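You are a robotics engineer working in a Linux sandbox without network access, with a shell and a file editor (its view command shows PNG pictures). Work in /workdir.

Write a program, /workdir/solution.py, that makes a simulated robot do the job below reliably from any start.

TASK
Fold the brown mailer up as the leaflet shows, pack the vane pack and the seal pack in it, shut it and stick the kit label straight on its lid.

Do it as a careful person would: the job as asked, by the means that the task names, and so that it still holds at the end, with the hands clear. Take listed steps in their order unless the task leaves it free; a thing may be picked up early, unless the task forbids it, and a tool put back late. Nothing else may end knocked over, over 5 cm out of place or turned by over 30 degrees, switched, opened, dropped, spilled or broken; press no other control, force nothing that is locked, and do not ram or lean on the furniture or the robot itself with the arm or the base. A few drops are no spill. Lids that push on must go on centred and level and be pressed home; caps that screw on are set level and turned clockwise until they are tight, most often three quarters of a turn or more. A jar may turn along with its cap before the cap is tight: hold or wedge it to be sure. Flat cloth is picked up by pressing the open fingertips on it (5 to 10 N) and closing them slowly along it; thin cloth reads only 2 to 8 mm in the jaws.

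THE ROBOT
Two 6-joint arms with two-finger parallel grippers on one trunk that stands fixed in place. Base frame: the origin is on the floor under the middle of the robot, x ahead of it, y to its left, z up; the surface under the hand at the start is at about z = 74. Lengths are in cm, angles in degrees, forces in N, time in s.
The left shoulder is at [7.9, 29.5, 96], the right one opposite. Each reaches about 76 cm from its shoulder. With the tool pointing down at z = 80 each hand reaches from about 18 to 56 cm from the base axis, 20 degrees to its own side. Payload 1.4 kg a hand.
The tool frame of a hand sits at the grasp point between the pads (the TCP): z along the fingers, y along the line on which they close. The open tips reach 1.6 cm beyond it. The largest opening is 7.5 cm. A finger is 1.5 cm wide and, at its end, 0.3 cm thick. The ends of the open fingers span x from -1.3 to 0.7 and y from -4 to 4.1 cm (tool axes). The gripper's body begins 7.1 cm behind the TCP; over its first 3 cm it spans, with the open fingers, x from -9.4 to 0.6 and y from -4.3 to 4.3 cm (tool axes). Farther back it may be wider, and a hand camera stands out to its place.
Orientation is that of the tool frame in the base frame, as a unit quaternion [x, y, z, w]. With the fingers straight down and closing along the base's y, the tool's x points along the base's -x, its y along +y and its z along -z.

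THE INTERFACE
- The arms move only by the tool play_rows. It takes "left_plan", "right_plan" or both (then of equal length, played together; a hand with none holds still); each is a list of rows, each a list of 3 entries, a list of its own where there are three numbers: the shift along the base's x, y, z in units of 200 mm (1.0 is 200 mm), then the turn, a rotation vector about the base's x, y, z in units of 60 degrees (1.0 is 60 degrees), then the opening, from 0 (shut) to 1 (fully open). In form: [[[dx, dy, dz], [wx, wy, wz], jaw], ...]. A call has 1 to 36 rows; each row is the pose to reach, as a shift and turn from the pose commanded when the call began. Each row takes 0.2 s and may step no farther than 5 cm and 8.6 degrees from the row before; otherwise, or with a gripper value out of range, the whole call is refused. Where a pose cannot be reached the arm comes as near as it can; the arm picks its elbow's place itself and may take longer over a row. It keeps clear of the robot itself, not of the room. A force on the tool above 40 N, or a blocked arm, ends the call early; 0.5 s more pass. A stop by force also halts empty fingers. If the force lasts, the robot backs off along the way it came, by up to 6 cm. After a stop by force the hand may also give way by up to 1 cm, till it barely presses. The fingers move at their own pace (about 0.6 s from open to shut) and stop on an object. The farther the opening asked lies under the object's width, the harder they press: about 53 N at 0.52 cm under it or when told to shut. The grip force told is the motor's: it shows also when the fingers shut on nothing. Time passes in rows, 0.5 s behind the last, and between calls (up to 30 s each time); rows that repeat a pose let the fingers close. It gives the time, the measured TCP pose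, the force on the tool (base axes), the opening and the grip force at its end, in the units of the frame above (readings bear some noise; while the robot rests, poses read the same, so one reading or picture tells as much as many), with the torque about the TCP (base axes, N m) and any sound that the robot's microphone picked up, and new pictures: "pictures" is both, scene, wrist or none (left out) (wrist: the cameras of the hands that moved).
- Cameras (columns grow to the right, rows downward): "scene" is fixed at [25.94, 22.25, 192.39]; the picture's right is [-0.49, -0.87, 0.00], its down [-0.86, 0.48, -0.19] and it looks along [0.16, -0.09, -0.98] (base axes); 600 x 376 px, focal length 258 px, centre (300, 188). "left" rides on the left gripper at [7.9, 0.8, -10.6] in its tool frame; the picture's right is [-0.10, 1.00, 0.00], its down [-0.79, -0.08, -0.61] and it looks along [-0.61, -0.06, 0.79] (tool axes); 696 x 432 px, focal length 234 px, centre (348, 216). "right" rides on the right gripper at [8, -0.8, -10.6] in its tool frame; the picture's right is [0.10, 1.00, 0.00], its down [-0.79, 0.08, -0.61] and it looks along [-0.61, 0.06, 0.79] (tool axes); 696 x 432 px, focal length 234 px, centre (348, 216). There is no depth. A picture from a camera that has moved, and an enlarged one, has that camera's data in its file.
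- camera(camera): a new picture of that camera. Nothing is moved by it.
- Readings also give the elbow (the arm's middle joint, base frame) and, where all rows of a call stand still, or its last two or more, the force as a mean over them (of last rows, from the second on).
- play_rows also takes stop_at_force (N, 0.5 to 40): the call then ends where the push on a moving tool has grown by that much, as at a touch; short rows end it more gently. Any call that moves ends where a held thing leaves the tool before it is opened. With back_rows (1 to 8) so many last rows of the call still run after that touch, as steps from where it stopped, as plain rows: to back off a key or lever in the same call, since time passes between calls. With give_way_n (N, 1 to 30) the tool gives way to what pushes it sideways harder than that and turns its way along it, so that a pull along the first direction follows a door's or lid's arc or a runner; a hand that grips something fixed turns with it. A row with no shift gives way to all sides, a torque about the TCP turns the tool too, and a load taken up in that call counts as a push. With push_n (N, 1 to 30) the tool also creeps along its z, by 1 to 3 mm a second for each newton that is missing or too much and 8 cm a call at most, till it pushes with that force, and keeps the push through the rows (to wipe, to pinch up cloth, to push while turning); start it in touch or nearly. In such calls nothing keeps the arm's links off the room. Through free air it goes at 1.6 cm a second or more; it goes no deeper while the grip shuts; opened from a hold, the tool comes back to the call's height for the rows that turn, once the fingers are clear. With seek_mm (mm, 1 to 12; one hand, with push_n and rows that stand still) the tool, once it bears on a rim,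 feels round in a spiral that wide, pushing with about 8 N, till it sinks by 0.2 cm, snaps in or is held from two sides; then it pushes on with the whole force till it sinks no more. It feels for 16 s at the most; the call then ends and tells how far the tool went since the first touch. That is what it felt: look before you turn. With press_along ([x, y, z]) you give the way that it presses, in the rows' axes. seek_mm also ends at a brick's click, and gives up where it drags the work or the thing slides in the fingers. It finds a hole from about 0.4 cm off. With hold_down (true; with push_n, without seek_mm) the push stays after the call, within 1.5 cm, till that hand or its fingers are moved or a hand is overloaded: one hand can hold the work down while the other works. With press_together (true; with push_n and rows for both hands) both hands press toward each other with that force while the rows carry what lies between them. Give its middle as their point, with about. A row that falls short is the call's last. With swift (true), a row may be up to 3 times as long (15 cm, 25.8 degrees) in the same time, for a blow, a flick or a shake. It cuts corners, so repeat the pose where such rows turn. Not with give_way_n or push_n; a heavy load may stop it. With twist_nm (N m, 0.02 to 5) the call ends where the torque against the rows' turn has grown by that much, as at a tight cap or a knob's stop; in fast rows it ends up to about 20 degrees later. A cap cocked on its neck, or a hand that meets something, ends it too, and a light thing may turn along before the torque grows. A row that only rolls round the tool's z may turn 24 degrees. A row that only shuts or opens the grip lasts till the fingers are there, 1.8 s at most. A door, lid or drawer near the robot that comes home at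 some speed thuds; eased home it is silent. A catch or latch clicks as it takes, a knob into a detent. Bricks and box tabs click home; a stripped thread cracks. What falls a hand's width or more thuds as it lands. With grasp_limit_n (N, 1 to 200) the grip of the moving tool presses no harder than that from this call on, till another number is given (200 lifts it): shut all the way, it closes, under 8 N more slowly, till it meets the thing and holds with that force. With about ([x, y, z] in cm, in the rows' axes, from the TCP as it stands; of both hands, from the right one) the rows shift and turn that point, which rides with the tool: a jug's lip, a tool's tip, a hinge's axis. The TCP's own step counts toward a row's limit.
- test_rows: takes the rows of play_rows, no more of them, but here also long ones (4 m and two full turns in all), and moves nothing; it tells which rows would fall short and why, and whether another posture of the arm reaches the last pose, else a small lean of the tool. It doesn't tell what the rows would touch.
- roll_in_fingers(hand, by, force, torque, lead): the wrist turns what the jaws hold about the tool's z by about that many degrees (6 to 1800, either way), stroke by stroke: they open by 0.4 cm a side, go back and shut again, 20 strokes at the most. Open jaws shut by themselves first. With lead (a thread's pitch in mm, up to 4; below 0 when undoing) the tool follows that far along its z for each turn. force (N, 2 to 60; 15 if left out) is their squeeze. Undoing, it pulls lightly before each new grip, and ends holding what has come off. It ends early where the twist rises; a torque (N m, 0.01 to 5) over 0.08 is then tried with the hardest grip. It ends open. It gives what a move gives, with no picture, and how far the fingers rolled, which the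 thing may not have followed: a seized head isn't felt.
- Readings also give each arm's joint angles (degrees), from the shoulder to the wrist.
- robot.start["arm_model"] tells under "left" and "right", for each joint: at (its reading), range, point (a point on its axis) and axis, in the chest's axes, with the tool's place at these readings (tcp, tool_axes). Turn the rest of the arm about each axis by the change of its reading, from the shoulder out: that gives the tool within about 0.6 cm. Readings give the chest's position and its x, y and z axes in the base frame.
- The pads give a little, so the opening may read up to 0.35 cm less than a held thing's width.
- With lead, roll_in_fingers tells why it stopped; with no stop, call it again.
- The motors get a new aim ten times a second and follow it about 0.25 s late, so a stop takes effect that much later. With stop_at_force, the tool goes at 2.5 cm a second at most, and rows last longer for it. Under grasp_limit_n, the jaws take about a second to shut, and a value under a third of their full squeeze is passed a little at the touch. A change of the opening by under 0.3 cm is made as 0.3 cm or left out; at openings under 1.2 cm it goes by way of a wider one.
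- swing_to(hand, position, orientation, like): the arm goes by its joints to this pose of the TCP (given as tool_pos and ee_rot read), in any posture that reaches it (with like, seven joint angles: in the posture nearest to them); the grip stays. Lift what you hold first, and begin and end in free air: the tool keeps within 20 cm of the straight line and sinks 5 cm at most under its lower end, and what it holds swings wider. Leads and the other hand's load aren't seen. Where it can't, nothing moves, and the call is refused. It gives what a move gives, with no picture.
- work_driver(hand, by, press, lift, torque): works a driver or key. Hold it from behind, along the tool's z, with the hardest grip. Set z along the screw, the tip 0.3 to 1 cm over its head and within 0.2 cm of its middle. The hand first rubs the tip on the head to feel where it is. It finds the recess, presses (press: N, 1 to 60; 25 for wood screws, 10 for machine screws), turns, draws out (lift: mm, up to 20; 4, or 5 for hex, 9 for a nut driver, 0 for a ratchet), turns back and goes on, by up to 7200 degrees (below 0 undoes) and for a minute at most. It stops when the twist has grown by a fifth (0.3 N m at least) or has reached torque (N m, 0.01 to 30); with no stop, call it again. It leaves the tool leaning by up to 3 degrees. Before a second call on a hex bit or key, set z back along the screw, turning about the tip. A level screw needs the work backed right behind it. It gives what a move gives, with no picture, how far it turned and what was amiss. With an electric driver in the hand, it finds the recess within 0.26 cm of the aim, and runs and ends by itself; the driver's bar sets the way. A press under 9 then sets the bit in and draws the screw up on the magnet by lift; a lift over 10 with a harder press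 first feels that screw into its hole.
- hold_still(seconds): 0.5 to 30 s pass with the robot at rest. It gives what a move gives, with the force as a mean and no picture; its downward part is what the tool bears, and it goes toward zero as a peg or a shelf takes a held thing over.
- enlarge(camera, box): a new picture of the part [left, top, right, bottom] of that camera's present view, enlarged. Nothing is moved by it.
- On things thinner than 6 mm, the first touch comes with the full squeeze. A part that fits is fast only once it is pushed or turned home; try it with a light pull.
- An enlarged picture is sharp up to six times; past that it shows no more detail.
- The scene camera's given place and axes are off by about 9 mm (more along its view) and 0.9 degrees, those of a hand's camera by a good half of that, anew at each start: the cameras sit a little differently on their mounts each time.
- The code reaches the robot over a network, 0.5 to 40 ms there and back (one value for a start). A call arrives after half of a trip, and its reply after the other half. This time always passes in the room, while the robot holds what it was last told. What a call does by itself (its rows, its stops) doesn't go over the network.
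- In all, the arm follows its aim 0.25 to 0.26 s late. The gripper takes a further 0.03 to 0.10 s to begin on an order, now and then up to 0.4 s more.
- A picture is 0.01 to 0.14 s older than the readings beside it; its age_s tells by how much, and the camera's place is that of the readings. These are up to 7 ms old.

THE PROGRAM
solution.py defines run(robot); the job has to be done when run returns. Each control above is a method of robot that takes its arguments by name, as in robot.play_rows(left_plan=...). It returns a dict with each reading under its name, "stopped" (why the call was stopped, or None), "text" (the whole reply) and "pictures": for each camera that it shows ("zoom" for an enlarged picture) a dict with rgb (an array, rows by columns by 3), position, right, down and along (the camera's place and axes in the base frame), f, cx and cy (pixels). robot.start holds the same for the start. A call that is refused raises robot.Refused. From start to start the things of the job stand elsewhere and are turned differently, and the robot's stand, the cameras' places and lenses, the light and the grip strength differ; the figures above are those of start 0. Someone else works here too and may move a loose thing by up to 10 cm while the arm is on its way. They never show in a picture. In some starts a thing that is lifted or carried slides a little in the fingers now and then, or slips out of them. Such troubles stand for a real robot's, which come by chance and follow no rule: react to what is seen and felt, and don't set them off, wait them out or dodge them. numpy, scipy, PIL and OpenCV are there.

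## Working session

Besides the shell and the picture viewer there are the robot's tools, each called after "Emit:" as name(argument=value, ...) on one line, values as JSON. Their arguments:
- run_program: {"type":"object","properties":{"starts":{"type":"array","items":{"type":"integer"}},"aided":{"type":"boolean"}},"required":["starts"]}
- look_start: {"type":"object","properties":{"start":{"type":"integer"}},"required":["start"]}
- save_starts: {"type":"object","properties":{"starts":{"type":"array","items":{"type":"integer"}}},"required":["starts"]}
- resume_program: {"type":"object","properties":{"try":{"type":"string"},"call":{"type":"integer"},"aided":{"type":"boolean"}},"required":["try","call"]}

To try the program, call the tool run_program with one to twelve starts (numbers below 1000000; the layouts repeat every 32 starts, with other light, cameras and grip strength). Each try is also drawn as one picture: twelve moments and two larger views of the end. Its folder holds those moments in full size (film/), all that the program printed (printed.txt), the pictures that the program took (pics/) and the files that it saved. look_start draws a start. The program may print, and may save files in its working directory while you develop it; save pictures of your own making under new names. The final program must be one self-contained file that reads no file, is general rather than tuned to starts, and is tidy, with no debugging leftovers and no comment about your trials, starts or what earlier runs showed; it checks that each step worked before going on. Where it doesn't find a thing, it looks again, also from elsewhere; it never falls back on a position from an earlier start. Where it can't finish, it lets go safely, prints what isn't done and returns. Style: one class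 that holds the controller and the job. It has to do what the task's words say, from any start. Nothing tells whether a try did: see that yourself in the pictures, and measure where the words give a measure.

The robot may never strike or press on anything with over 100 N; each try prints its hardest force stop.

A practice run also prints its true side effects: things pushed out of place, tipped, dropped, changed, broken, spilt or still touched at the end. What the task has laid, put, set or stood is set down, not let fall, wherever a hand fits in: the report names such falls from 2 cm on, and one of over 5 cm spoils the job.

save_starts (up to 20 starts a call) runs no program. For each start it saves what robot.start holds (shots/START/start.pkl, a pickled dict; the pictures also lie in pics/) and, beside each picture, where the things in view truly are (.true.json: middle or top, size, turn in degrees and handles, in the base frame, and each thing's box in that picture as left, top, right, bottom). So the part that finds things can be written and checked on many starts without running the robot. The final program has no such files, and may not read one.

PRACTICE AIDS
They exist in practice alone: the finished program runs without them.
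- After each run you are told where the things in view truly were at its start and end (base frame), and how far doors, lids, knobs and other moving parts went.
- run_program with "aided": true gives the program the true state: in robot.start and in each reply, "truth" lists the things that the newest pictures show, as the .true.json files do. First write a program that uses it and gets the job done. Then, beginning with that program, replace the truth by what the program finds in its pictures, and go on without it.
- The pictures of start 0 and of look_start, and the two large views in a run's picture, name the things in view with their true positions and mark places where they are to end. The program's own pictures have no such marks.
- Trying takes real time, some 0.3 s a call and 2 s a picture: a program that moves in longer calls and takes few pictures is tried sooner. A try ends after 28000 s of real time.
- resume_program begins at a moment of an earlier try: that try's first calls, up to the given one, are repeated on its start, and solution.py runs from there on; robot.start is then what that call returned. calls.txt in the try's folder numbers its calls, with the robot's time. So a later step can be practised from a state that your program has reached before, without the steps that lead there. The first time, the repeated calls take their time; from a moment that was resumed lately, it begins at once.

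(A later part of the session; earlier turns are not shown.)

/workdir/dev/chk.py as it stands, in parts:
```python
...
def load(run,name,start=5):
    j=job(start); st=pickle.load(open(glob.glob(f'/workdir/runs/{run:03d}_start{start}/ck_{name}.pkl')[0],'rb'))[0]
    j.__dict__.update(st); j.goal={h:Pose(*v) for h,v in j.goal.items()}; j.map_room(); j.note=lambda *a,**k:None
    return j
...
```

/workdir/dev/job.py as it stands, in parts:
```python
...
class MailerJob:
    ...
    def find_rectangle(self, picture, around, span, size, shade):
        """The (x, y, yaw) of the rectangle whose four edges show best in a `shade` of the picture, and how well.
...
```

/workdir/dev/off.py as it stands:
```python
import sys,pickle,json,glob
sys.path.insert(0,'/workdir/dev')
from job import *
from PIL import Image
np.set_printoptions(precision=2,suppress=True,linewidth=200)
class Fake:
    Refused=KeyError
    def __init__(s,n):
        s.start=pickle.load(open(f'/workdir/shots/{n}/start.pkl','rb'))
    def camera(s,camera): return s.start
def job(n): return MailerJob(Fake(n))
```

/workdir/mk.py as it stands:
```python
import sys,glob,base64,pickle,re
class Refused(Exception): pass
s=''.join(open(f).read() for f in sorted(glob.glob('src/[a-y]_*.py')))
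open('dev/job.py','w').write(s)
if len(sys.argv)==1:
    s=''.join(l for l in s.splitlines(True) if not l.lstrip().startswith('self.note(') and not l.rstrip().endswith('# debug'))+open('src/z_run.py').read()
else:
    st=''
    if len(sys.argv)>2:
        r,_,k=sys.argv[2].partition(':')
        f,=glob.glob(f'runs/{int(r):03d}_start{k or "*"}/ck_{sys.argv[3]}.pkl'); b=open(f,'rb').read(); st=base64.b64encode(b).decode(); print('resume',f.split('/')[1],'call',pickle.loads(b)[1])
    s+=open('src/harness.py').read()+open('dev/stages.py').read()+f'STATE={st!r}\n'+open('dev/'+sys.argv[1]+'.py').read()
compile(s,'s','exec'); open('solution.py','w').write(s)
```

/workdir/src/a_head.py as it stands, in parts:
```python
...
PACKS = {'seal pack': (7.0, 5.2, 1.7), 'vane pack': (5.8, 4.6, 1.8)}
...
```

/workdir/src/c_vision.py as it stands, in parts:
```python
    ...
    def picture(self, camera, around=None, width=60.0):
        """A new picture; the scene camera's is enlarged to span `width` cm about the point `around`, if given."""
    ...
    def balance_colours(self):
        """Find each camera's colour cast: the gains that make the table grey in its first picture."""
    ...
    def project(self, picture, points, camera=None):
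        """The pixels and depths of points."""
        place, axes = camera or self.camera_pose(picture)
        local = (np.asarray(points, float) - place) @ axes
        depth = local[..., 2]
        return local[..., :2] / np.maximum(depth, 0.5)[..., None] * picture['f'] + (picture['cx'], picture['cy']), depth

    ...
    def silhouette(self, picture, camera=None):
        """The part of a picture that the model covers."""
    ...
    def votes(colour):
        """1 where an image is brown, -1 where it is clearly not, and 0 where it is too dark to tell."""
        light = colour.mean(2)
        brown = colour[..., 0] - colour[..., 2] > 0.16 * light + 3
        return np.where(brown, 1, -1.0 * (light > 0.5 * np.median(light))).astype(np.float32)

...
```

```bash
cd /workdir; cat > /tmp/t4.py <<'E'
import sys,re,io,contextlib; sys.path.insert(0,'/workdir/dev')
from chk import *
R=[]
for d in sorted(glob.glob('/workdir/shots/*'),key=lambda d:int(d.split('/')[-1])):
    s=int(d.split('/')[-1]); j=job(s); j.wait=lambda t:0; J=json.load(open(d+'/pics/000_scene.true.json')); T={t['name']:t for t in (J if isinstance(J,list) else J['things'])}
    j.balance_colours(); j.map_room=lambda:0
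    b=T['brown mailer']; j.model['box']=np.array([*b['centre'][:2],b['yaw']],float); row=[s]
    for c in ('scene','left','right'):
        p=j.picture(c); m=cv2.erode(j.silhouette(p),np.ones((9,9),np.uint8))>0; v=j.votes(p['colour'])
        far=cv2.dilate(j.silhouette(p),np.ones((41,41),np.uint8))==0
        row+=[(v[m]>0).sum()/max((v[m]!=0).sum(),1),(v[far]>0).mean()]
    p=j.picture('left')
    for n,sh in (('seal pack',j.paleness),('vane pack',j.blueness)):
        if n in T:
            c=np.array(T[n]['centre']); u,dd=j.project(p,[c])
            if 30<u[0,0]<666 and 30<u[0,1]<300:
                pl,sc=j.find_rectangle(p,c,24,PACKS[n],sh); row+=[sc,np.linalg.norm(pl[:2]-c[:2])]; continue
        row+=[np.nan]*2
    R.append(row)
R=np.array(R); names='start card_s stray_s card_l stray_l card_r stray_r seal seal_err vane vane_err'.split()
for i,n in enumerate(names[1:],1):
    o=np.argsort(np.nan_to_num(R[:,i],nan=np.nanmedian(R[:,i]))); print(n,np.isfinite(R[:,i]).sum(),[(int(R[k,0]),round(float(R[k,i]),2)) for k in [*o[:4],*o[-4:]]])
E
time python /tmp/t4.py
```

```text
card_s 96 [(2, 0.63), (138, 0.67), (78, 0.68), (112, 0.68), (104, 1.0), (161, 1.0), (18, 1.0), (65, 1.0)]
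stray_s 96 [(0, 0.01), (1, 0.01), (96, 0.01), (65, 0.01), (74, 0.04), (18, 0.04), (129, 0.04), (141, 0.05)]
card_l 96 [(9, 0.77), (101, 0.82), (69, 0.83), (147, 0.84), (114, 1.0), (132, 1.0), (104, 1.0), (76, 1.0)]
stray_l 96 [(103, 0.0), (7, 0.0), (105, 0.0), (112, 0.0), (96, 0.02), (79, 0.03), (98, 0.03), (17, 0.03)]
card_r 96 [(71, 0.84), (16, 0.86), (129, 0.87), (178, 0.87), (74, 1.0), (138, 1.0), (170, 1.0), (165, 1.0)]
stray_r 96 [(136, 0.0), (67, 0.0), (18, 0.0), (168, 0.0), (73, 0.02), (170, 0.02), (65, 0.02), (3, 0.03)]
seal 96 [(106, 0.13), (146, 0.14), (74, 0.14), (132, 0.15), (70, 0.93), (162, 0.93), (167, 0.94), (98, 0.95)]
seal_err 96 [(67, 0.35), (6, 0.38), (142, 0.38), (166, 0.43), (9, 13.37), (106, 14.46), (10, 14.53), (163, 16.69)]
vane 92 [(112, 0.0), (144, 0.0), (115, 0.01), (12, 0.07), (104, 0.96), (138, 0.97), (82, 0.97), (50, 0.97)]
vane_err 92 [(82, 0.13), (110, 0.21), (102, 0.21), (50, 0.34), (115, 15.88), (80, 22.07), (112, 27.82), (144, 27.82)]
real	1m19.168s
user	1m18.019s
sys	0m1.268s
```

```bash
cd /workdir; python mk.py x22; cp -r src /tmp/src_124
```

```text
(no output)
```

Emit:
run_program(starts=[145,79,142,138], aided=true)

```text
start 145: the program ran to its end; ended at 1583 s after 903 calls; force stops 1, the hardest at 40 N; side effects: none; picture: runs/128_start145/film.png
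truly, at the start (base frame, cm): brown mailer middle [34.9, -3.1, 74.1], turned -86.0 degrees; vane pack middle [29.0, 38.5, 74.9], turned 160.0 degrees; brown mailer inside top [35.3, -3.1, 74.3], turned -86.0 degrees; seal pack middle [58.9, 26.2, 74.8], turned 39.0 degrees; kit label middle [45.2, -34.0, 81.5], turned -94.0 degrees; brown mailer left inner wall middle [33.6, 17.0, 74.1], turned to 0.0 degrees (shut 90.0, open 0.0); brown mailer left wall top middle [33.8, 13.5, 74.1], turned to 0.0 degrees (shut 90.0, open 0.0); brown mailer left outer wall middle [34.0, 9.9, 74.1], turned to 0.0 degrees (shut 90.0, open 0.0); brown mailer left front ear middle [24.8, 8.5, 74.1], turned to -0.0 degrees (shut 90.0, open 0.0); brown mailer front wall middle [25.5, -3.7, 74.1], turned to 0.0 degrees (shut 90.0, open 0.0); brown mailer right front ear middle [26.4, -15.9, 74.1], turned to -0.0 degrees (shut 90.0, open 0.0); brown mailer left back ear middle [43.3, 9.7, 74.1], turned to 0.0 degrees (shut 90.0, open 0.0); brown mailer right outer wall middle [35.7, -16.2, 74.1], turned to 0.0 degrees (shut 90.0, open 0.0); brown mailer right wall top middle [35.9, -19.8, 74.1], turned to 0.0 degrees (shut 90.0, open 0.0); brown mailer right inner wall middle [36.2, -23.3, 74.1], turned to 0.0 degrees (shut 90.0, open 0.0); brown mailer back wall middle [44.3, -2.5, 74.1], turned to -0.0 degrees (shut 90.0, open 0.0)
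truly, at the end (base frame, cm): kit label middle [47.2, 12.5, 80.6], turned 8.0 degrees; brown mailer left wall top middle [35.5, 11.0, 80.6], turned to 92.6 degrees (shut 90.0, open 0.0); label feeder middle [48.4, -34.2, 77.7], turned -94.0 degrees; brown mailer lid middle [44.9, 12.6, 80.4], turned to 91.0 degrees (shut 90.0, open 0.0); brown mailer left lid wing middle [36.7, 11.3, 78.0], turned to 98.7 degrees (shut 90.0, open 0.0); brown mailer left outer wall middle [35.2, 11.0, 77.4], turned to 89.6 degrees (shut 90.0, open 0.0); brown mailer front wall middle [45.9, 6.4, 77.4], turned to 89.2 degrees (shut 90.0, open 0.0); brown mailer tuck flap middle [45.8, 6.7, 77.3], turned to 88.6 degrees (shut 90.0, open 0.0); brown mailer right wall top middle [54.3, 14.0, 80.6], turned to 94.3 degrees (shut 90.0, open 0.0); brown mailer back wall middle [43.9, 18.5, 77.4], turned to 91.2 degrees (shut 90.0, open 0.0); brown mailer right inner wall middle [53.9, 14.0, 77.4], turned to 85.0 degrees (shut 90.0, open 0.0); brown mailer right outer wall middle [54.6, 14.1, 77.4], turned to 89.6 degrees (shut 90.0, open 0.0)
truly, parts that move: brown mailer left inner wall turns from 90 (shut) to 0 (open) degrees: 0 at the start, -1.4 to 110.1 on the way, 86.8 at the end; brown mailer left wall top turns from 90 (shut) to 0 (open) degrees: 0 at the start, 0 to 119.7 on the way, 92.6 at the end; brown mailer left outer wall turns from 90 (shut) to 0 (open) degrees: 0 at the start, 0 to 90.4 on the way, 89.6 at the end; brown mailer left front ear turns from 90 (shut) to 0 (open) degrees: -0 at the start, -63.3 to 172 on the way, 89.6 at the end; brown mailer front wall turns from 90 (shut) to 0 (open) degrees: 0 at the start, 0 to 156.4 on the way, 89.2 at the end; brown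 mailer right front ear turns from 90 (shut) to 0 (open) degrees: -0 at the start, -62.7 to 172 on the way, 89.6 at the end; brown mailer left back ear turns from 90 (shut) to 0 (open) degrees: 0 at the start, -41.3 to 152.5 on the way, 89.6 at the end; brown mailer right outer wall turns from 90 (shut) to 0 (open) degrees: 0 at the start, -0.1 to 90.4 on the way, 89.6 at the end

start 79: the program ran to its end; ended at 1586 s after 893 calls; force stops 0; side effects: none; picture: runs/128_start79/film.png
truly, at the start (base frame, cm): brown mailer middle [37.9, 6.2, 74.1], turned -164.0 degrees; vane pack middle [36.6, 42.5, 74.9], turned 104.0 degrees; brown mailer inside top [38.0, 5.9, 74.3], turned -164.0 degrees; seal pack middle [58.6, 24.3, 74.8], turned 58.0 degrees; kit label middle [44.2, -32.0, 81.5], turned -90.0 degrees; brown mailer right back ear middle [28.7, -6.1, 74.1], turned to 0.0 degrees (shut 90.0, open 0.0); brown mailer right outer wall middle [25.3, 2.6, 74.1], turned to 0.0 degrees (shut 90.0, open 0.0); brown mailer right wall top middle [21.9, 1.6, 74.1], turned to 0.0 degrees (shut 90.0, open 0.0); brown mailer right inner wall middle [18.5, 0.6, 74.1], turned to 0.0 degrees (shut 90.0, open 0.0); brown mailer right lid wing middle [32.4, -14.8, 74.1], turned to 0.0 degrees (shut 90.0, open 0.0); brown mailer back wall middle [40.5, -2.8, 74.1], turned to -0.0 degrees (shut 90.0, open 0.0); brown mailer front wall middle [35.3, 15.2, 74.1], turned to 0.0 degrees (shut 90.0, open 0.0); brown mailer left front ear middle [47.1, 18.5, 74.1], turned to -0.0 degrees (shut 90.0, open 0.0); brown mailer right front ear middle [23.6, 11.8, 74.1], turned to -0.0 degrees (shut 90.0, open 0.0); brown mailer lid middle [43.1, -11.7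, 74.1], turned to -0.0 degrees (shut 90.0, open 0.0); brown mailer tuck flap middle [45.5, -20.2, 74.1], turned to -0.0 degrees (shut 90.0, open 0.0)
truly, at the end (base frame, cm): brown mailer middle [42.4, 9.1, 74.1], turned -45.0 degrees; kit label middle [43.8, 7.8, 80.6], turned -47.0 degrees; brown mailer lid middle [42.5, 9.1, 80.4], turned to 91.0 degrees (shut 90.0, open 0.0); label feeder middle [47.5, -32.0, 77.7], turned -90.0 degrees; brown mailer left wall top middle [35.8, 15.8, 80.6], turned to 93.0 degrees (shut 90.0, open 0.0); brown mailer right wall top middle [49.1, 2.3, 80.7], turned to 90.2 degrees (shut 90.0, open 0.0); brown mailer front wall middle [38.0, 4.7, 77.4], turned to 89.2 degrees (shut 90.0, open 0.0); brown mailer tuck flap middle [38.2, 4.9, 77.3], turned to 88.6 degrees (shut 90.0, open 0.0); brown mailer left lid wing middle [36.6, 15.0, 78.0], turned to 98.5 degrees (shut 90.0, open 0.0); brown mailer left inner wall middle [36.0, 15.6, 77.4], turned to 86.4 degrees (shut 90.0, open 0.0); brown mailer left outer wall middle [35.5, 16.1, 77.4], turned to 89.6 degrees (shut 90.0, open 0.0); brown mailer right lid wing middle [48.3, 3.1, 78.0], turned to 98.8 degrees (shut 90.0, open 0.0); brown mailer back wall middle [46.8, 13.3, 77.4], turned to 91.2 degrees (shut 90.0, open 0.0); brown mailer right inner wall middle [48.9, 2.5, 77.4], turned to 89.2 degrees (shut 90.0, open 0.0); brown mailer right outer wall middle [49.4, 2.0, 77.4], turned to 89.6 degrees (shut 90.0, open 0.0)
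truly, parts that move: brown mailer right back ear turns from 90 (shut) to 0 (open) degrees: 0 at the start, -28.4 to 160.8 on the way, 89.5 at the end; brown mailer right outer wall turns from 90 (shut) to 0 (open) degrees: 0 at the start, 0 to 90.4 on the way, 89.6 at the end; brown mailer right wall top turns from 90 (shut) to 0 (open) degrees: 0 at the start, -0.1 to 118.7 on the way, 90.2 at the end; brown mailer right inner wall turns from 90 (shut) to 0 (open) degrees: 0 at the start, -1.4 to 97.9 on the way, 89.2 at the end; brown mailer right lid wing turns from 90 (shut) to 0 (open) degrees: 0 at the start, -1 to 172 on the way, 98.8 at the end; brown mailer back wall turns from 90 (shut) to 0 (open) degrees: -0 at the start, -0 to 147.1 on the way, 91.2 at the end; brown mailer front wall turns from 90 (shut) to 0 (open) degrees: 0 at the start, 0 to 151.5 on the way, 89.2 at the end; brown mailer left front ear turns from 90 (shut) to 0 (open) degrees: -0 at the start, -46.7 to 172 on the way, 89.6 at the end

start 142: the program ran to its end; ended at 1466 s after 819 calls; force stops 0; side effects: none; picture: runs/128_start142/film.png
truly, at the start (base frame, cm): brown mailer middle [34.0, -7.3, 74.1], turned -105.0 degrees; vane pack middle [35.7, 29.0, 74.9], turned -91.0 degrees; brown mailer inside top [34.3, -7.4, 74.3], turned -105.0 degrees; seal pack middle [48.8, 18.3, 74.8], turned -97.0 degrees; kit label middle [50.8, -35.1, 81.5], turned -103.0 degrees; brown mailer left front ear middle [28.1, 6.9, 74.1], turned to -0.0 degrees (shut 90.0, open 0.0); brown mailer right outer wall middle [30.7, -20.0, 74.1], turned to 0.0 degrees (shut 90.0, open 0.0); brown mailer right back ear middle [39.9, -21.5, 74.1], turned to 0.0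 degrees (shut 90.0, open 0.0); brown mailer left outer wall middle [37.2, 5.4, 74.1], turned to 0.0 degrees (shut 90.0, open 0.0); brown mailer left wall top middle [38.1, 8.9, 74.1], turned to 0.0 degrees (shut 90.0, open 0.0); brown mailer left inner wall middle [39.0, 12.3, 74.1], turned to 0.0 degrees (shut 90.0, open 0.0); brown mailer right wall top middle [29.8, -23.4, 74.1], turned to 0.0 degrees (shut 90.0, open 0.0); brown mailer back wall middle [43.1, -9.6, 74.1], turned to -0.0 degrees (shut 90.0, open 0.0); brown mailer right inner wall middle [28.9, -26.8, 74.1], turned to 0.0 degrees (shut 90.0, open 0.0); brown mailer right front ear middle [21.9, -16.8, 74.1], turned to -0.0 degrees (shut 90.0, open 0.0); brown mailer right lid wing middle [49.3, -22.7, 74.1], turned to 0.0 degrees (shut 90.0, open 0.0)
truly, at the end (base frame, cm): brown mailer middle [44.3, 9.1, 74.1], turned -3.0 degrees; kit label middle [46.5, 8.8, 80.6], turned -2.0 degrees; label feeder middle [54.1, -35.8, 77.7], turned -103.0 degrees; brown mailer back wall middle [44.6, 15.2, 77.4], turned to 91.2 degrees (shut 90.0, open 0.0); brown mailer left wall top middle [34.8, 9.6, 80.6], turned to 94.7 degrees (shut 90.0, open 0.0); brown mailer left lid wing middle [36.0, 9.5, 78.0], turned to 99.4 degrees (shut 90.0, open 0.0); brown mailer left outer wall middle [34.5, 9.6, 77.4], turned to 89.6 degrees (shut 90.0, open 0.0); brown mailer left inner wall middle [35.2, 9.5, 77.4], turned to 84.6 degrees (shut 90.0, open 0.0); brown mailer lid middle [44.3, 9.1, 80.4], turned to 91.1 degrees (shut 90.0, open 0.0)
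truly, parts that move: brown mailer left front ear turns from 90 (shut) to 0 (open) degrees: -0 at the start, -23.9 to 172 on the way, 89.6 at the end; brown mailer right outer wall turns from 90 (shut) to 0 (open) degrees: 0 at the start, -0.1 to 90.4 on the way, 89.6 at the end; brown mailer right back ear turns from 90 (shut) to 0 (open) degrees: 0 at the start, -27.2 to 161.5 on the way, 89.5 at the end; brown mailer left outer wall turns from 90 (shut) to 0 (open) degrees: 0 at the start, 0 to 90.5 on the way, 89.6 at the end; brown mailer left wall top turns from 90 (shut) to 0 (open) degrees: 0 at the start, 0 to 117 on the way, 94.7 at the end; brown mailer left inner wall turns from 90 (shut) to 0 (open) degrees: 0 at the start, -0.7 to 96.7 on the way, 84.6 at the end; brown mailer right wall top turns from 90 (shut) to 0 (open) degrees: 0 at the start, -0.1 to 117.2 on the way, 94.7 at the end; brown mailer back wall turns from 90 (shut) to 0 (open) degrees: -0 at the start, -0.1 to 146.1 on the way, 91.2 at the end

start 138: the program ran to its end; ended at 1460 s after 835 calls; force stops 0; side effects: none; picture: runs/128_start138/film.png
truly, at the start (base frame, cm): brown mailer middle [46.4, -2.4, 74.1], turned 102.0 degrees; vane pack middle [33.3, 27.0, 74.9], turned 134.0 degrees; brown mailer inside top [46.0, -2.5, 74.3], turned 102.0 degrees; seal pack middle [59.0, 37.4, 74.8], turned -146.0 degrees; kit label middle [51.3, -32.4, 81.5], turned -91.0 degrees; brown mailer lid middle [28.2, -6.5, 74.1], turned to -0.0 degrees (shut 90.0, open 0.0); brown mailer right inner wall middle [42.0, 17.3, 74.1], turned to 0.0 degrees (shut 90.0, open 0.0); brown mailer left lid wing middle [30.5, -17.3, 74.1], turned to 0.0 degrees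 (shut 90.0, open 0.0); brown mailer right wall top middle [42.8, 13.9, 74.1], turned to 0.0 degrees (shut 90.0, open 0.0); brown mailer back wall middle [37.2, -4.5, 74.1], turned to -0.0 degrees (shut 90.0, open 0.0); brown mailer right back ear middle [34.7, 7.5, 74.1], turned to 0.0 degrees (shut 90.0, open 0.0); brown mailer right outer wall middle [43.6, 10.4, 74.1], turned to 0.0 degrees (shut 90.0, open 0.0); brown mailer left back ear middle [40.0, -16.4, 74.1], turned to 0.0 degrees (shut 90.0, open 0.0); brown mailer tuck flap middle [19.5, -8.4, 74.1], turned to -0.0 degrees (shut 90.0, open 0.0); brown mailer right lid wing middle [25.7, 4.4, 74.1], turned to 0.0 degrees (shut 90.0, open 0.0); brown mailer right front ear middle [52.8, 11.5, 74.1], turned to -0.0 degrees (shut 90.0, open 0.0)
truly, at the end (base frame, cm): brown mailer middle [43.2, 9.9, 74.1], turned -52.0 degrees; kit label middle [44.5, 8.5, 80.6], turned -52.0 degrees; brown mailer left wall top middle [37.3, 17.4, 80.6], turned to 94.6 degrees (shut 90.0, open 0.0); brown mailer left outer wall middle [37.1, 17.6, 77.4], turned to 89.6 degrees (shut 90.0, open 0.0); brown mailer left inner wall middle [37.6, 17.1, 77.4], turned to 84.7 degrees (shut 90.0, open 0.0); brown mailer left lid wing middle [38.1, 16.5, 78.0], turned to 98.7 degrees (shut 90.0, open 0.0); label feeder middle [54.6, -32.4, 77.7], turned -91.0 degrees; brown mailer lid middle [43.2, 9.9, 80.4], turned to 91.0 degrees (shut 90.0, open 0.0); brown mailer back wall middle [48.0, 13.6, 77.4], turned to 91.2 degrees (shut 90.0, open 0.0); brown mailer tuck flap middle [38.6, 6.2, 77.3], turned to 88.6 degrees (shut 90.0, open 0.0); brown mailer front wall middle [38.3, 6.1, 77.4], turned to 89.2 degrees (shut 90.0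, open 0.0)
truly, parts that move: brown mailer lid turns from 90 (shut) to 0 (open) degrees: -0 at the start, -43.9 to 91.5 on the way, 91 at the end; brown mailer right inner wall turns from 90 (shut) to 0 (open) degrees: 0 at the start, -1.4 to 109.8 on the way, 85.1 at the end; brown mailer left lid wing turns from 90 (shut) to 0 (open) degrees: 0 at the start, 0 to 172 on the way, 98.7 at the end; brown mailer right wall top turns from 90 (shut) to 0 (open) degrees: 0 at the start, 0 to 118.8 on the way, 94.3 at the end; brown mailer back wall turns from 90 (shut) to 0 (open) degrees: -0 at the start, -0 to 151.3 on the way, 91.2 at the end; brown mailer right back ear turns from 90 (shut) to 0 (open) degrees: 0 at the start, -45.8 to 156.6 on the way, 89.5 at the end; brown mailer right outer wall turns from 90 (shut) to 0 (open) degrees: 0 at the start, 0 to 90.4 on the way, 89.6 at the end; brown mailer left back ear turns from 90 (shut) to 0 (open) degrees: 0 at the start, -45.8 to 152 on the way, 89.6 at the end
```

```bash
cd /workdir; cat s.sh v.sh; ./s.sh 128 | cut -c1-220
```

```text
#!/bin/bash
# summary of a run folder: steps, troubles
for d in runs/$1*/; do echo "$d $(tail -1 $d/out.txt)"; grep -E "^=====|^Trouble|^Not done|^EXC|^LOOK" $d/out.txt | sed -E 's/^===== (putting|raising|turning in|locking|packing|creasing|shutting|sticking) the /\n/; s/ clock / @/; s/^LOOK ([0-9]+).*/L\1/; s/^Trouble with [^:]*: /!/' | tr '\n' ' ' | sed -E 's/  +/ | /g' | cut -c1-${2:-1500}; echo; done
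#!/bin/bash
# v.sh run_start from_pattern nlines [width]
grep -v "^CHECKPOINT\|^stray 0" runs/$1/out.txt | grep -A${3:-20} -m1 -- "$2" | sed -E "s/ tilt 0//; s/  +/ /g; s/\[ /[/g; s/ \]/]/g; s/; the commanded pose is now the measured one//; s/ (${5:-zzz})=[-0-9?\/]+//g" | cut -c1-${4:-200}
runs/128_start138/ real 1688 cpu 114
 seal pack aside @50 L1 | vane pack aside @80 L2 | back wall @108 L3 L4 L5 L6 L7 L8 | front wall @372 L9 L10 | left ears @465 L11 L12 L13 L14 | left side @679 L15 | right ears @784 L16 L17 | right side @893 L18 L19 | van

runs/128_start142/ real 1668 cpu 116
 vane pack aside @52 L1 | seal pack aside @85 L2 | back wall @119 L3 L4 L5 L6 L7 L8 L9 | front wall @410 L10 L11 | left ears @501 L12 L13 | left side @610 L14 | right ears @717 L15 L16 | right side @828 L17 L18 | vane pa

runs/128_start145/ real 1856 cpu 131
 vane pack aside @54 L1 | seal pack aside @84 L2 | back wall @118 L3 L4 L5 L6 L7 L8 L9 | front wall @391 L10 L11 | left ears @482 L12 L13 L14 | left side @669 L15 | right ears @774 L16 L17 | right side @887 L18 L19 | van

runs/128_start79/ real 1832 cpu 147
 vane pack aside @53 L1 | seal pack aside @86 L2 | back wall @121 L3 L4 L5 L6 L7 L8 L9 L10 L11 | front wall @458 L12 L13 | left ears @548 L14 L15 | left side @661 L16 | right ears @770 L17 L18 | right side @888 L19 L20 |
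```

View /workdir/runs/128_start145/film.png

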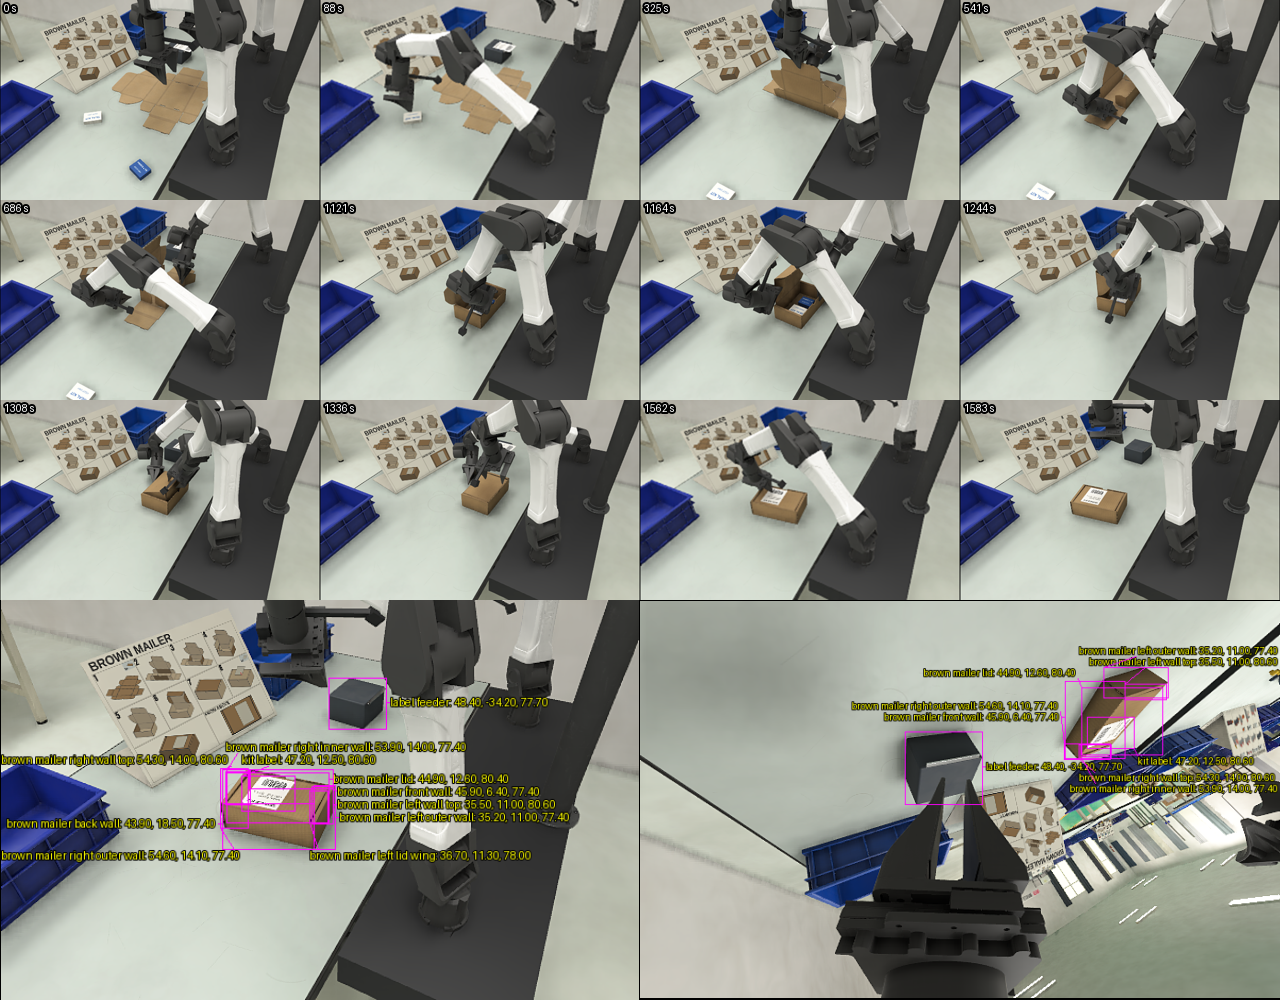

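```bash
cd /workdir; ./s.sh 128; grep -n -B6 -A6 ">>.*\(stop\|force\)" runs/128_start145/out.txt | grep -v CHECKPOINT | cut -c1-260 | head -60; grep -h ">>" runs/128_*/out.txt | sed -E 's/[-0-9.]+/N/g' | cut -c1-110 | sort | uniq -c | sort -rn | head -20
```

```text
runs/128_start138/ real 1688 cpu 114
 seal pack aside @50 L1 | vane pack aside @80 L2 | back wall @108 L3 L4 L5 L6 L7 L8 | front wall @372 L9 L10 | left ears @465 L11 L12 L13 L14 | left side @679 L15 | right ears @784 L16 L17 | right side @893 L18 L19 | vane pack @1019 L20 | seal pack @1054 L21 | flap @1086 L22 | left wing @1131 L23 | right wing @1174 L24 L25 | lid @1246 L26 | label on @1301 L27 L28 L29 

runs/128_start142/ real 1668 cpu 116
 vane pack aside @52 L1 | seal pack aside @85 L2 | back wall @119 L3 L4 L5 L6 L7 L8 L9 | front wall @410 L10 L11 | left ears @501 L12 L13 | left side @610 L14 | right ears @717 L15 L16 | right side @828 L17 L18 | vane pack @958 L19 | seal pack @993 L20 | flap @1025 L21 | left wing @1072 L22 L23 | right wing @1148 L24 | lid @1191 L25 | label on @1253 L26 L27 L28 L29 

runs/128_start145/ real 1856 cpu 131
 vane pack aside @54 L1 | seal pack aside @84 L2 | back wall @118 L3 L4 L5 L6 L7 L8 L9 | front wall @391 L10 L11 | left ears @482 L12 L13 L14 | left side @669 L15 | right ears @774 L16 L17 | right side @887 L18 L19 | vane pack @1015 L20 | seal pack @1052 L21 | flap @1090 L22 | left wing @1139 L23 | right wing @1182 L24 L25 | lid @1256 L26 L27 | label on @1348 L28 L29 L30 L31 L32 

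runs/128_start79/ real 1832 cpu 147
 vane pack aside @53 L1 | seal pack aside @86 L2 | back wall @121 L3 L4 L5 L6 L7 L8 L9 L10 L11 | front wall @458 L12 L13 | left ears @548 L14 L15 | left side @661 L16 | right ears @770 L17 L18 | right side @888 L19 L20 | vane pack @1028 L21 | seal pack @1066 L22 | flap @1102 L23 | left wing @1152 L24 L25 | right wing @1224 L26 L27 | lid @1296 L28 L29 | label on @1390 L30 L31 L32 L33 

120-727 #411 drawn front=91 back=88? flap=12? lfe=99 lbe=88 lo=61 lt=55 li=-1 rfe=-34 rbe=-15? box [41.3, -2.0] -92.0 tilt 1 l [-11.59   0.27   8.86] want [-12.27   0.     8.36] F [-3.59 -0.66 -0.4 ] w 0.2
121-732 #414 stood front=90 back=88 flap=12? lfe=99 lbe=88 lo=29 lt=64 rfe=-34 rbe=-15 box [41.2, -2.0] -92.0 tilt 0 l [-21.22   0.22   3.77] want [-21.17   0.     3.75] F [ 1.26 -3.68  4.  ] w 0.0
122-736 #415 raised front=90 back=87 flap=12? lfe=99 lbe=92 lo=90 lt=64 rfe=-34 rbe=-15? box [41.3, -2.0] -92.0 tilt 0 l [-9.95  0.04  4.89] want [-9.95 -0.    4.91] F [-7.2  -0.12  2.1 ] w 0.0
123-738 #417 open front=90 back=87 flap=12? lfe=99 lbe=88 lo=43 lt=64 rfe=-34 rbe=-15? box [41.3, -2.0] -92.0 tilt 0 l [-15.91   0.09   6.7 ] want [-15.9   0.    6.7] F [ 1.   -0.28 -2.  ] w 5.96
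124-745 #419 rolled front=90 back=87 flap=12? lfe=90 lbe=90 lo=89 lt=98 li=64 rfe=-34 rbe=-15? box [41.3, -2.0] -92.0 tilt 0 l [-8.46  0.22  1.74] want [-8.6 -0.   1.3] F [-1.13  2.08  4.  ] w 2.66
125-747 #421 stroke 10 front=90 back=87 flap=12? lfe=91 lbe=90 lo=90 lt=69 li=107 rfe=-34 rbe=-15? box [41.3, -2.1] -92.0 tilt 0 l [-9.24  0.43  1.87] want [-9.3  0.   1.4] F [-0.21  0.6   0.6 ] w 1.22
126:   >> stopped in row 9 (left hand): the held thing left the tool; the commanded pose is now the measured one
127-751 #424 stroke 9 front=91 back=87 flap=12? lfe=90 lbe=90 lo=90 lt=70 li=110 rfe=-34 rbe=-15? box [41.3, -2.0] -92.0 tilt 1 l [-9.41  0.09  2.63] want [-9.43 -0.    2.7 ] F [-1.71  0.67 -1.7 ] w 0.88
128-   >> heard: click, click
129:   >> stopped in row 6 (left hand): the force on the tool passed its limit at 40 N (the readings are from after the stop); the commanded pose is now the measured one
130-760 #429 pressed front=90 back=88 flap=12? lfe=90 lbe=90 lo=90 lt=93 li=87 rfe=-34 rbe=-15? box [41.4, -2.1] -92.0 tilt 0 l [-8.12 -0.12  8.23] want [-8.25  0.    8.06] F [-0.18 -1.2  -4.  ] w 0.0
131-LOOK 15 #438 box [ 41.7  -2.3 -91.8] err [ 0.3 -0.2  0.2] front=89/90 back=88/88 flap=12/13 lfe=87/90 lbe=87/90 lo=89/90 lt=89/93 li=90/87 rfe=-33/-34 rbe=-16/-15
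134-===== turning in the right ears clock 774
135-here [ 41.74  -2.31 -91.79] -1.8
--
165-960 #536 pinch right flap back=90 flap=13? rfe=88 rbe=89 rw=-1 ro=2 rt=67 ri=2 box [36.8, 8.4] -95.0 tilt 0 r [17.38  0.04  3.38] want [17.47 -0.    3.27] F [ 1.46 -0.55  0.1 ] w 0.22
166-964 #539 drawn back=90 flap=13? rfe=88 rbe=89 rw=-1 ro=62 rt=54 ri=-2 box [36.8, 8.4] -95.0 tilt 1 r [11.58  0.18  8.9 ] want [12.27 -0.    8.36] F [ 3.03 -0.09 -1.7 ] w 0.2
167-969 #542 stood back=90 flap=13? rfe=88 rbe=89 rw=-1? ro=29 rt=63 box [36.8, 8.4] -95.0 tilt 0 r [21.17  0.02  3.66] want [21.17 -0.    3.75] F [-1.26  1.48  5.  ] w 0.0
168-973 #543 raised back=90 flap=13? rfe=92 rbe=91 rw=-1 ro=90 rt=63 box [36.8, 8.5] -95.0 tilt 0 r [10.07  0.05  5.1 ] want [ 9.95 -0.    4.91] F [9.78 1.71 5.1 ] w 0.0
169-975 #545 open back=90 flap=13? rfe=92 rbe=89 rw=-1 ro=43 rt=63 box [36.8, 8.5] -95.0 tilt 0 r [15.88  0.13  6.66] want [15.9  0.   6.7] F [-0.95  0.4  -1.9 ] w 6.01
170-983 #547 rolled back=90 flap=13? rfe=91 rbe=90 rw=-1 ro=90 rt=96 ri=65 box [36.9, 8.5] -95.0 tilt 0 r [8.41 0.08 1.92] want [ 8.6 -0.   1.3] F [ 7.06 -2.19  4.6 ] w 2.66
171:   >> stopped in row 4 (right hand): the held thing left the tool; the commanded pose is now the measured one
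172-985 #550 stroke 10 back=90 flap=13? rfe=90 rbe=90 rw=-1 ro=90 rt=70 ri=107 box [36.9, 8.6] -95.0 tilt 0 r [9.25 0.31 2.01] want [9.3 0.  1.4] F [ 2.22 -1.08  3.9 ] w 1.21
173:   >> stopped in row 9 (right hand): the held thing left the tool; the commanded pose is now the measured one
174-   >> heard: click, click
175-990 #553 stroke 9 back=90 flap=13? rfe=90 rbe=90 rw=-1 ro=90 rt=83 ri=98 box [36.9, 8.6] -95.0 tilt 0 r [9.31 0.09 2.77] want [9.43 0.   2.7 ] F [-0.36  0.57 -1.8 ] w 0.86
176-997 #557 pressed back=90 flap=13? rfe=90 rbe=90 rw=-1 ro=90 rt=95 ri=86 box [36.9, 8.5] -95.0 tilt 0 r [8.15 0.02 8.36] want [ 8.25 -0.    8.06] F [-4.08  1.59 -4.  ] w 0.0
177-LOOK 19 #566 box [ 37.3   8.  -94.6] err [ 0.3 -0.3  0.4] front=89/90 back=90/90 flap=13/13 rfe=89/90 rbe=93/90 ro=90/90 rt=90/95 ri=90/86
--
246-LOOK 26 #739 box [ 38.8   0.1 -89.8] err [ 0.3 -0.3  0.2] flap=65/64 lw=102/99 rw=101/99 rt=90/94 ri=90/85
248-stray 0.0
249-1299 #747 touch flap=66 lw=99 rw=99 box [38.3, 0.4] -91.0 tilt 0 l [ 0.05  5.71 20.59] want [-0.    5.7  20.26] F [0.91 3.   1.  ] w 5.45 r [0.14 7.32 4.5 ] want [0.  6.9 4.6] F [ 0.62  7.2  -2.2 ] w 0.0
250-1301 #749 bent lid=13 flap=115 lw=99 rw=99 box [38.3, 0.5] -91.0 tilt 0 l [-0.43  3.6  16.25] want [-0.    3.49 16.24] F [-1.11 -5.4   8.3 ] w 5.49 r [0.02 6.42 4.48] want [0.  6.9 4.6] F [0.71 3.   1.5 ] w 0.0
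251-1305 #751 38 lid=38 flap=115 lw=99 rw=99 box [38.7, 0.5] -92.0 tilt 0 l [-0.71 -0.74 13.01] want [-0.   -0.9  13.11] F [-1.81 -3.2   4.1 ] w 4.12 r [0.01 6.6  4.37] want [0.  6.9 4.6] F [ 0.4  1.6 -1. ] w 0.0
252:   >> stopped in row 6 (left hand): the held thing left the tool; the commanded pose is now the measured one
253-1308 #754 62 lid=67 flap=114 lw=99 rw=99 box [38.8, 0.5] -93.0 tilt 0 l [-1.13 -3.04  9.19] want [-0.   -2.91  9.69] F [-1.21 -5.4   3.8 ] w 3.91 r [-0.05  6.6   4.33] want [0.  6.9 4.6] F [-0.98  5.7   0.5 ] w 0.0
254-1310 #756 73 lid=74 flap=114 lw=99 rw=99 box [38.8, 0.5] -93.0 tilt 0 l [-1.13 -3.27  7.94] want [-0.   -3.52  7.89] F [-2.31 -2.59  6.9 ] w 4.21 r [-0.06  6.71  4.33] want [0.  6.9 4.6] F [-0.08  5.6  -2.3 ] w 0.0
255-1312 #758 90 lid=91 flap=88 lw=99 rw=99 box [38.7, 0.5] -92.0 tilt 0 l [-0.86 -5.35  6.52] want [-0.   -5.7   6.68] F [-3.11 -4.19  7.5 ] w 6.98 r [0.04 7.17 4.58] want [0.  6.9 4.6] F [-0.1  0.5 -0.6] w 0.0
256-1334 #761 90 lid=91 flap=88 lw=99 rw=99 box [38.7, 0.5] -92.0 tilt 0 l [-0.89 -5.28  6.55] want [-0.   -5.7   6.68] F [-2.8  -1.79  8.6 ] w 6.98
257-1336 #763 off lid=91 flap=88 lw=99 rw=99 box [38.7, 0.5] -92.0 tilt 0 l [-4.41 -5.38 13.77] want [-4.   -5.64 13.61] F [ 1.1  0.6 -1.2] w 6.98
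258-LOOK 27 #769 box [ 39.    0.2 -91.8] err [ 0.3 -0.3  0.2] lid=89/91 lw=102/99 rw=101/99 rt=90/94 ri=90/85
      8    >> heard: click, click
      6    >> stopped in row N (right hand): the held thing left the tool; the commanded pose is now the measured one
      4    >> the right forearm leant on something, up to N N
      4    >> stopped in row N (left hand): the held thing left the tool; the commanded pose is now the measured one
      1    >> the left forearm leant on something, up to N N
      1    >> stopped in row N (left hand): the force on the tool passed its limit at N N (the readings are from after
      1    >> right hand out of reach, approached as far as the arm can: row N (row N: the arm would meet the robot's 
```

```bash
cd /workdir; for s in 145 79 142 138; do echo == $s; grep -E "^label|^plan|^packed|^ends" runs/128_start$s/out.txt | cut -c1-110; done
```

```text
== 145
ends 160.95612 77.78294
packed vane pack 0.0 None
packed seal pack 0.0 None
packed vane pack 24.28 [ 3.53 -0.94  2.  ]
packed seal pack 2.56 [3.34 0.09 2.  ]
packed vane pack 24.04 [ 3.54 -0.93  2.  ]
packed seal pack 40.480000000000004 [-2.3  -0.52  2.  ]
label left [-1.9  -1.4  89.85] 0.1605111036178844
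label scene [-2.9  -1.2  87.35] 0.20587315125057176
label right [-3.   -3.   89.85] 0.20779441420739833
ends 86.61603 157.29669
ends 150.91406 94.581894
plan ((-45, -90), 15, 0)
label left [ 0.   0.7 -1.5] 0.9279057648824581
label left [  2.99  -7.74 -74.13] 0.12653561288384443
label scene [-0.21  0.66  2.87] 0.2662953069004166
label right [ -1.31  -3.94 -86.13] 0.17895014968104045
label left [ 0.4 -9.7 82.5] 0.11914635295017392
label scene [  1.1 -10.9  81.5] 0.07255679567485833
label right [-15.  -15.    2.5] 0.0
label left [  0.86   1.46 -89.55] 0.2106315778444612
label scene [ 0.36  0.06 -0.55] 0.827049076041998
label left [ 0.1  -0.3  -3.44] 0.7977711459616466
label left [ 0.1  -0.3  -3.83] 0.8163129605555933
== 79
ends 94.752014 181.13823
packed vane pack 0.0 None
packed seal pack 0.0 None
packed vane pack 24.44 [ 3.68 -0.31  2.  ]
packed seal pack 2.24 [2.05 0.08 2.  ]
packed vane pack 24.560000000000002 [ 3.67 -0.31  2.  ]
packed seal pack 39.12 [-2.56 -0.25  2.  ]
label left [-2.9  -0.9  89.98] 0.17714505745393083
label scene [-3.3  -2.5  89.98] 0.19103987964395025
label right [-3.3  -2.6  88.98] 0.20513732164093734
ends 94.83283 183.37416
ends 90.60559 158.62393
plan ((30, 90), 15, np.int64(90))
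label left [-0.2  0.6 -0.5] 0.9391620106901211
label left [-0.62 -0.41 -0.92] 0.3628966432295317
label left [-0.06  0.24 -0.07] 0.7820504407615577
label left [-0.1   0.   -1.95] 0.9263316281131737
label left [-0.2  -0.   -1.61] 0.9069918540735475
== 142
ends 169.64035 87.941635
packed vane pack 0.0 None
packed seal pack 0.0 None
packed vane pack 25.44 [ 3.32 -0.65  2.  ]
packed seal pack 1.36 [3.44 0.2  2.  ]
packed vane pack 25.44 [ 3.31 -0.64  2.  ]
packed seal pack 37.92 [-2.89 -0.35  2.  ]
label scene [-1.6  -4.1   0.72] 0.1992542449585024
label left [-2.9  -0.2  88.72] 0.18684110259995093
label right [-2.9  -3.   88.22] 0.18942061448200628
ends 169.59653 87.91686
plan ((-30, -90), 15, 0)
label scene [ 0.   0.  -0.5] 0.9538579124251289
label scene [  0.21  -0.35 -14.06] 0.5235049913178499
label scene [ 0.19  0.35 12.81] 0.8281022780566589
label scene [ 0.11 -0.14 -0.76] 0.8312698678845342
label scene [ 0.1  -0.3  -0.01] 0.9262317405458866
label scene [ 0.1  -0.3  -0.22] 0.9264493485882821
== 138
ends 70.85938 147.10103
packed vane pack 0.0 None
packed seal pack 0.0 None
packed vane pack 27.0 [ 3.34 -0.59  2.  ]
packed seal pack 1.48 [ 4.31 -0.33  2.  ]
packed vane pack 26.92 [ 3.33 -0.59  2.  ]
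packed seal pack 38.12 [-2.55 -0.12  2.  ]
label scene [-1.3   6.7   0.66] 0.16169905190049003
label left [-2.9  -0.3  88.66] 0.1759831954703344
label right [-3.   -3.   88.66] 0.19049484439862185
ends 71.654724 148.1858
plan ((30, 90), 15, np.int64(90))
label scene [0. 0. 0.] 0.9796590127422077
label scene [ 0.01  0.27 -2.41] 0.6265735679246173
label scene [0.07 0.28 0.08] 0.8461886133546702
label scene [0.   0.2  0.08] 0.9586950526197707
label scene [0.   0.2  0.03] 0.9576842669243512
```

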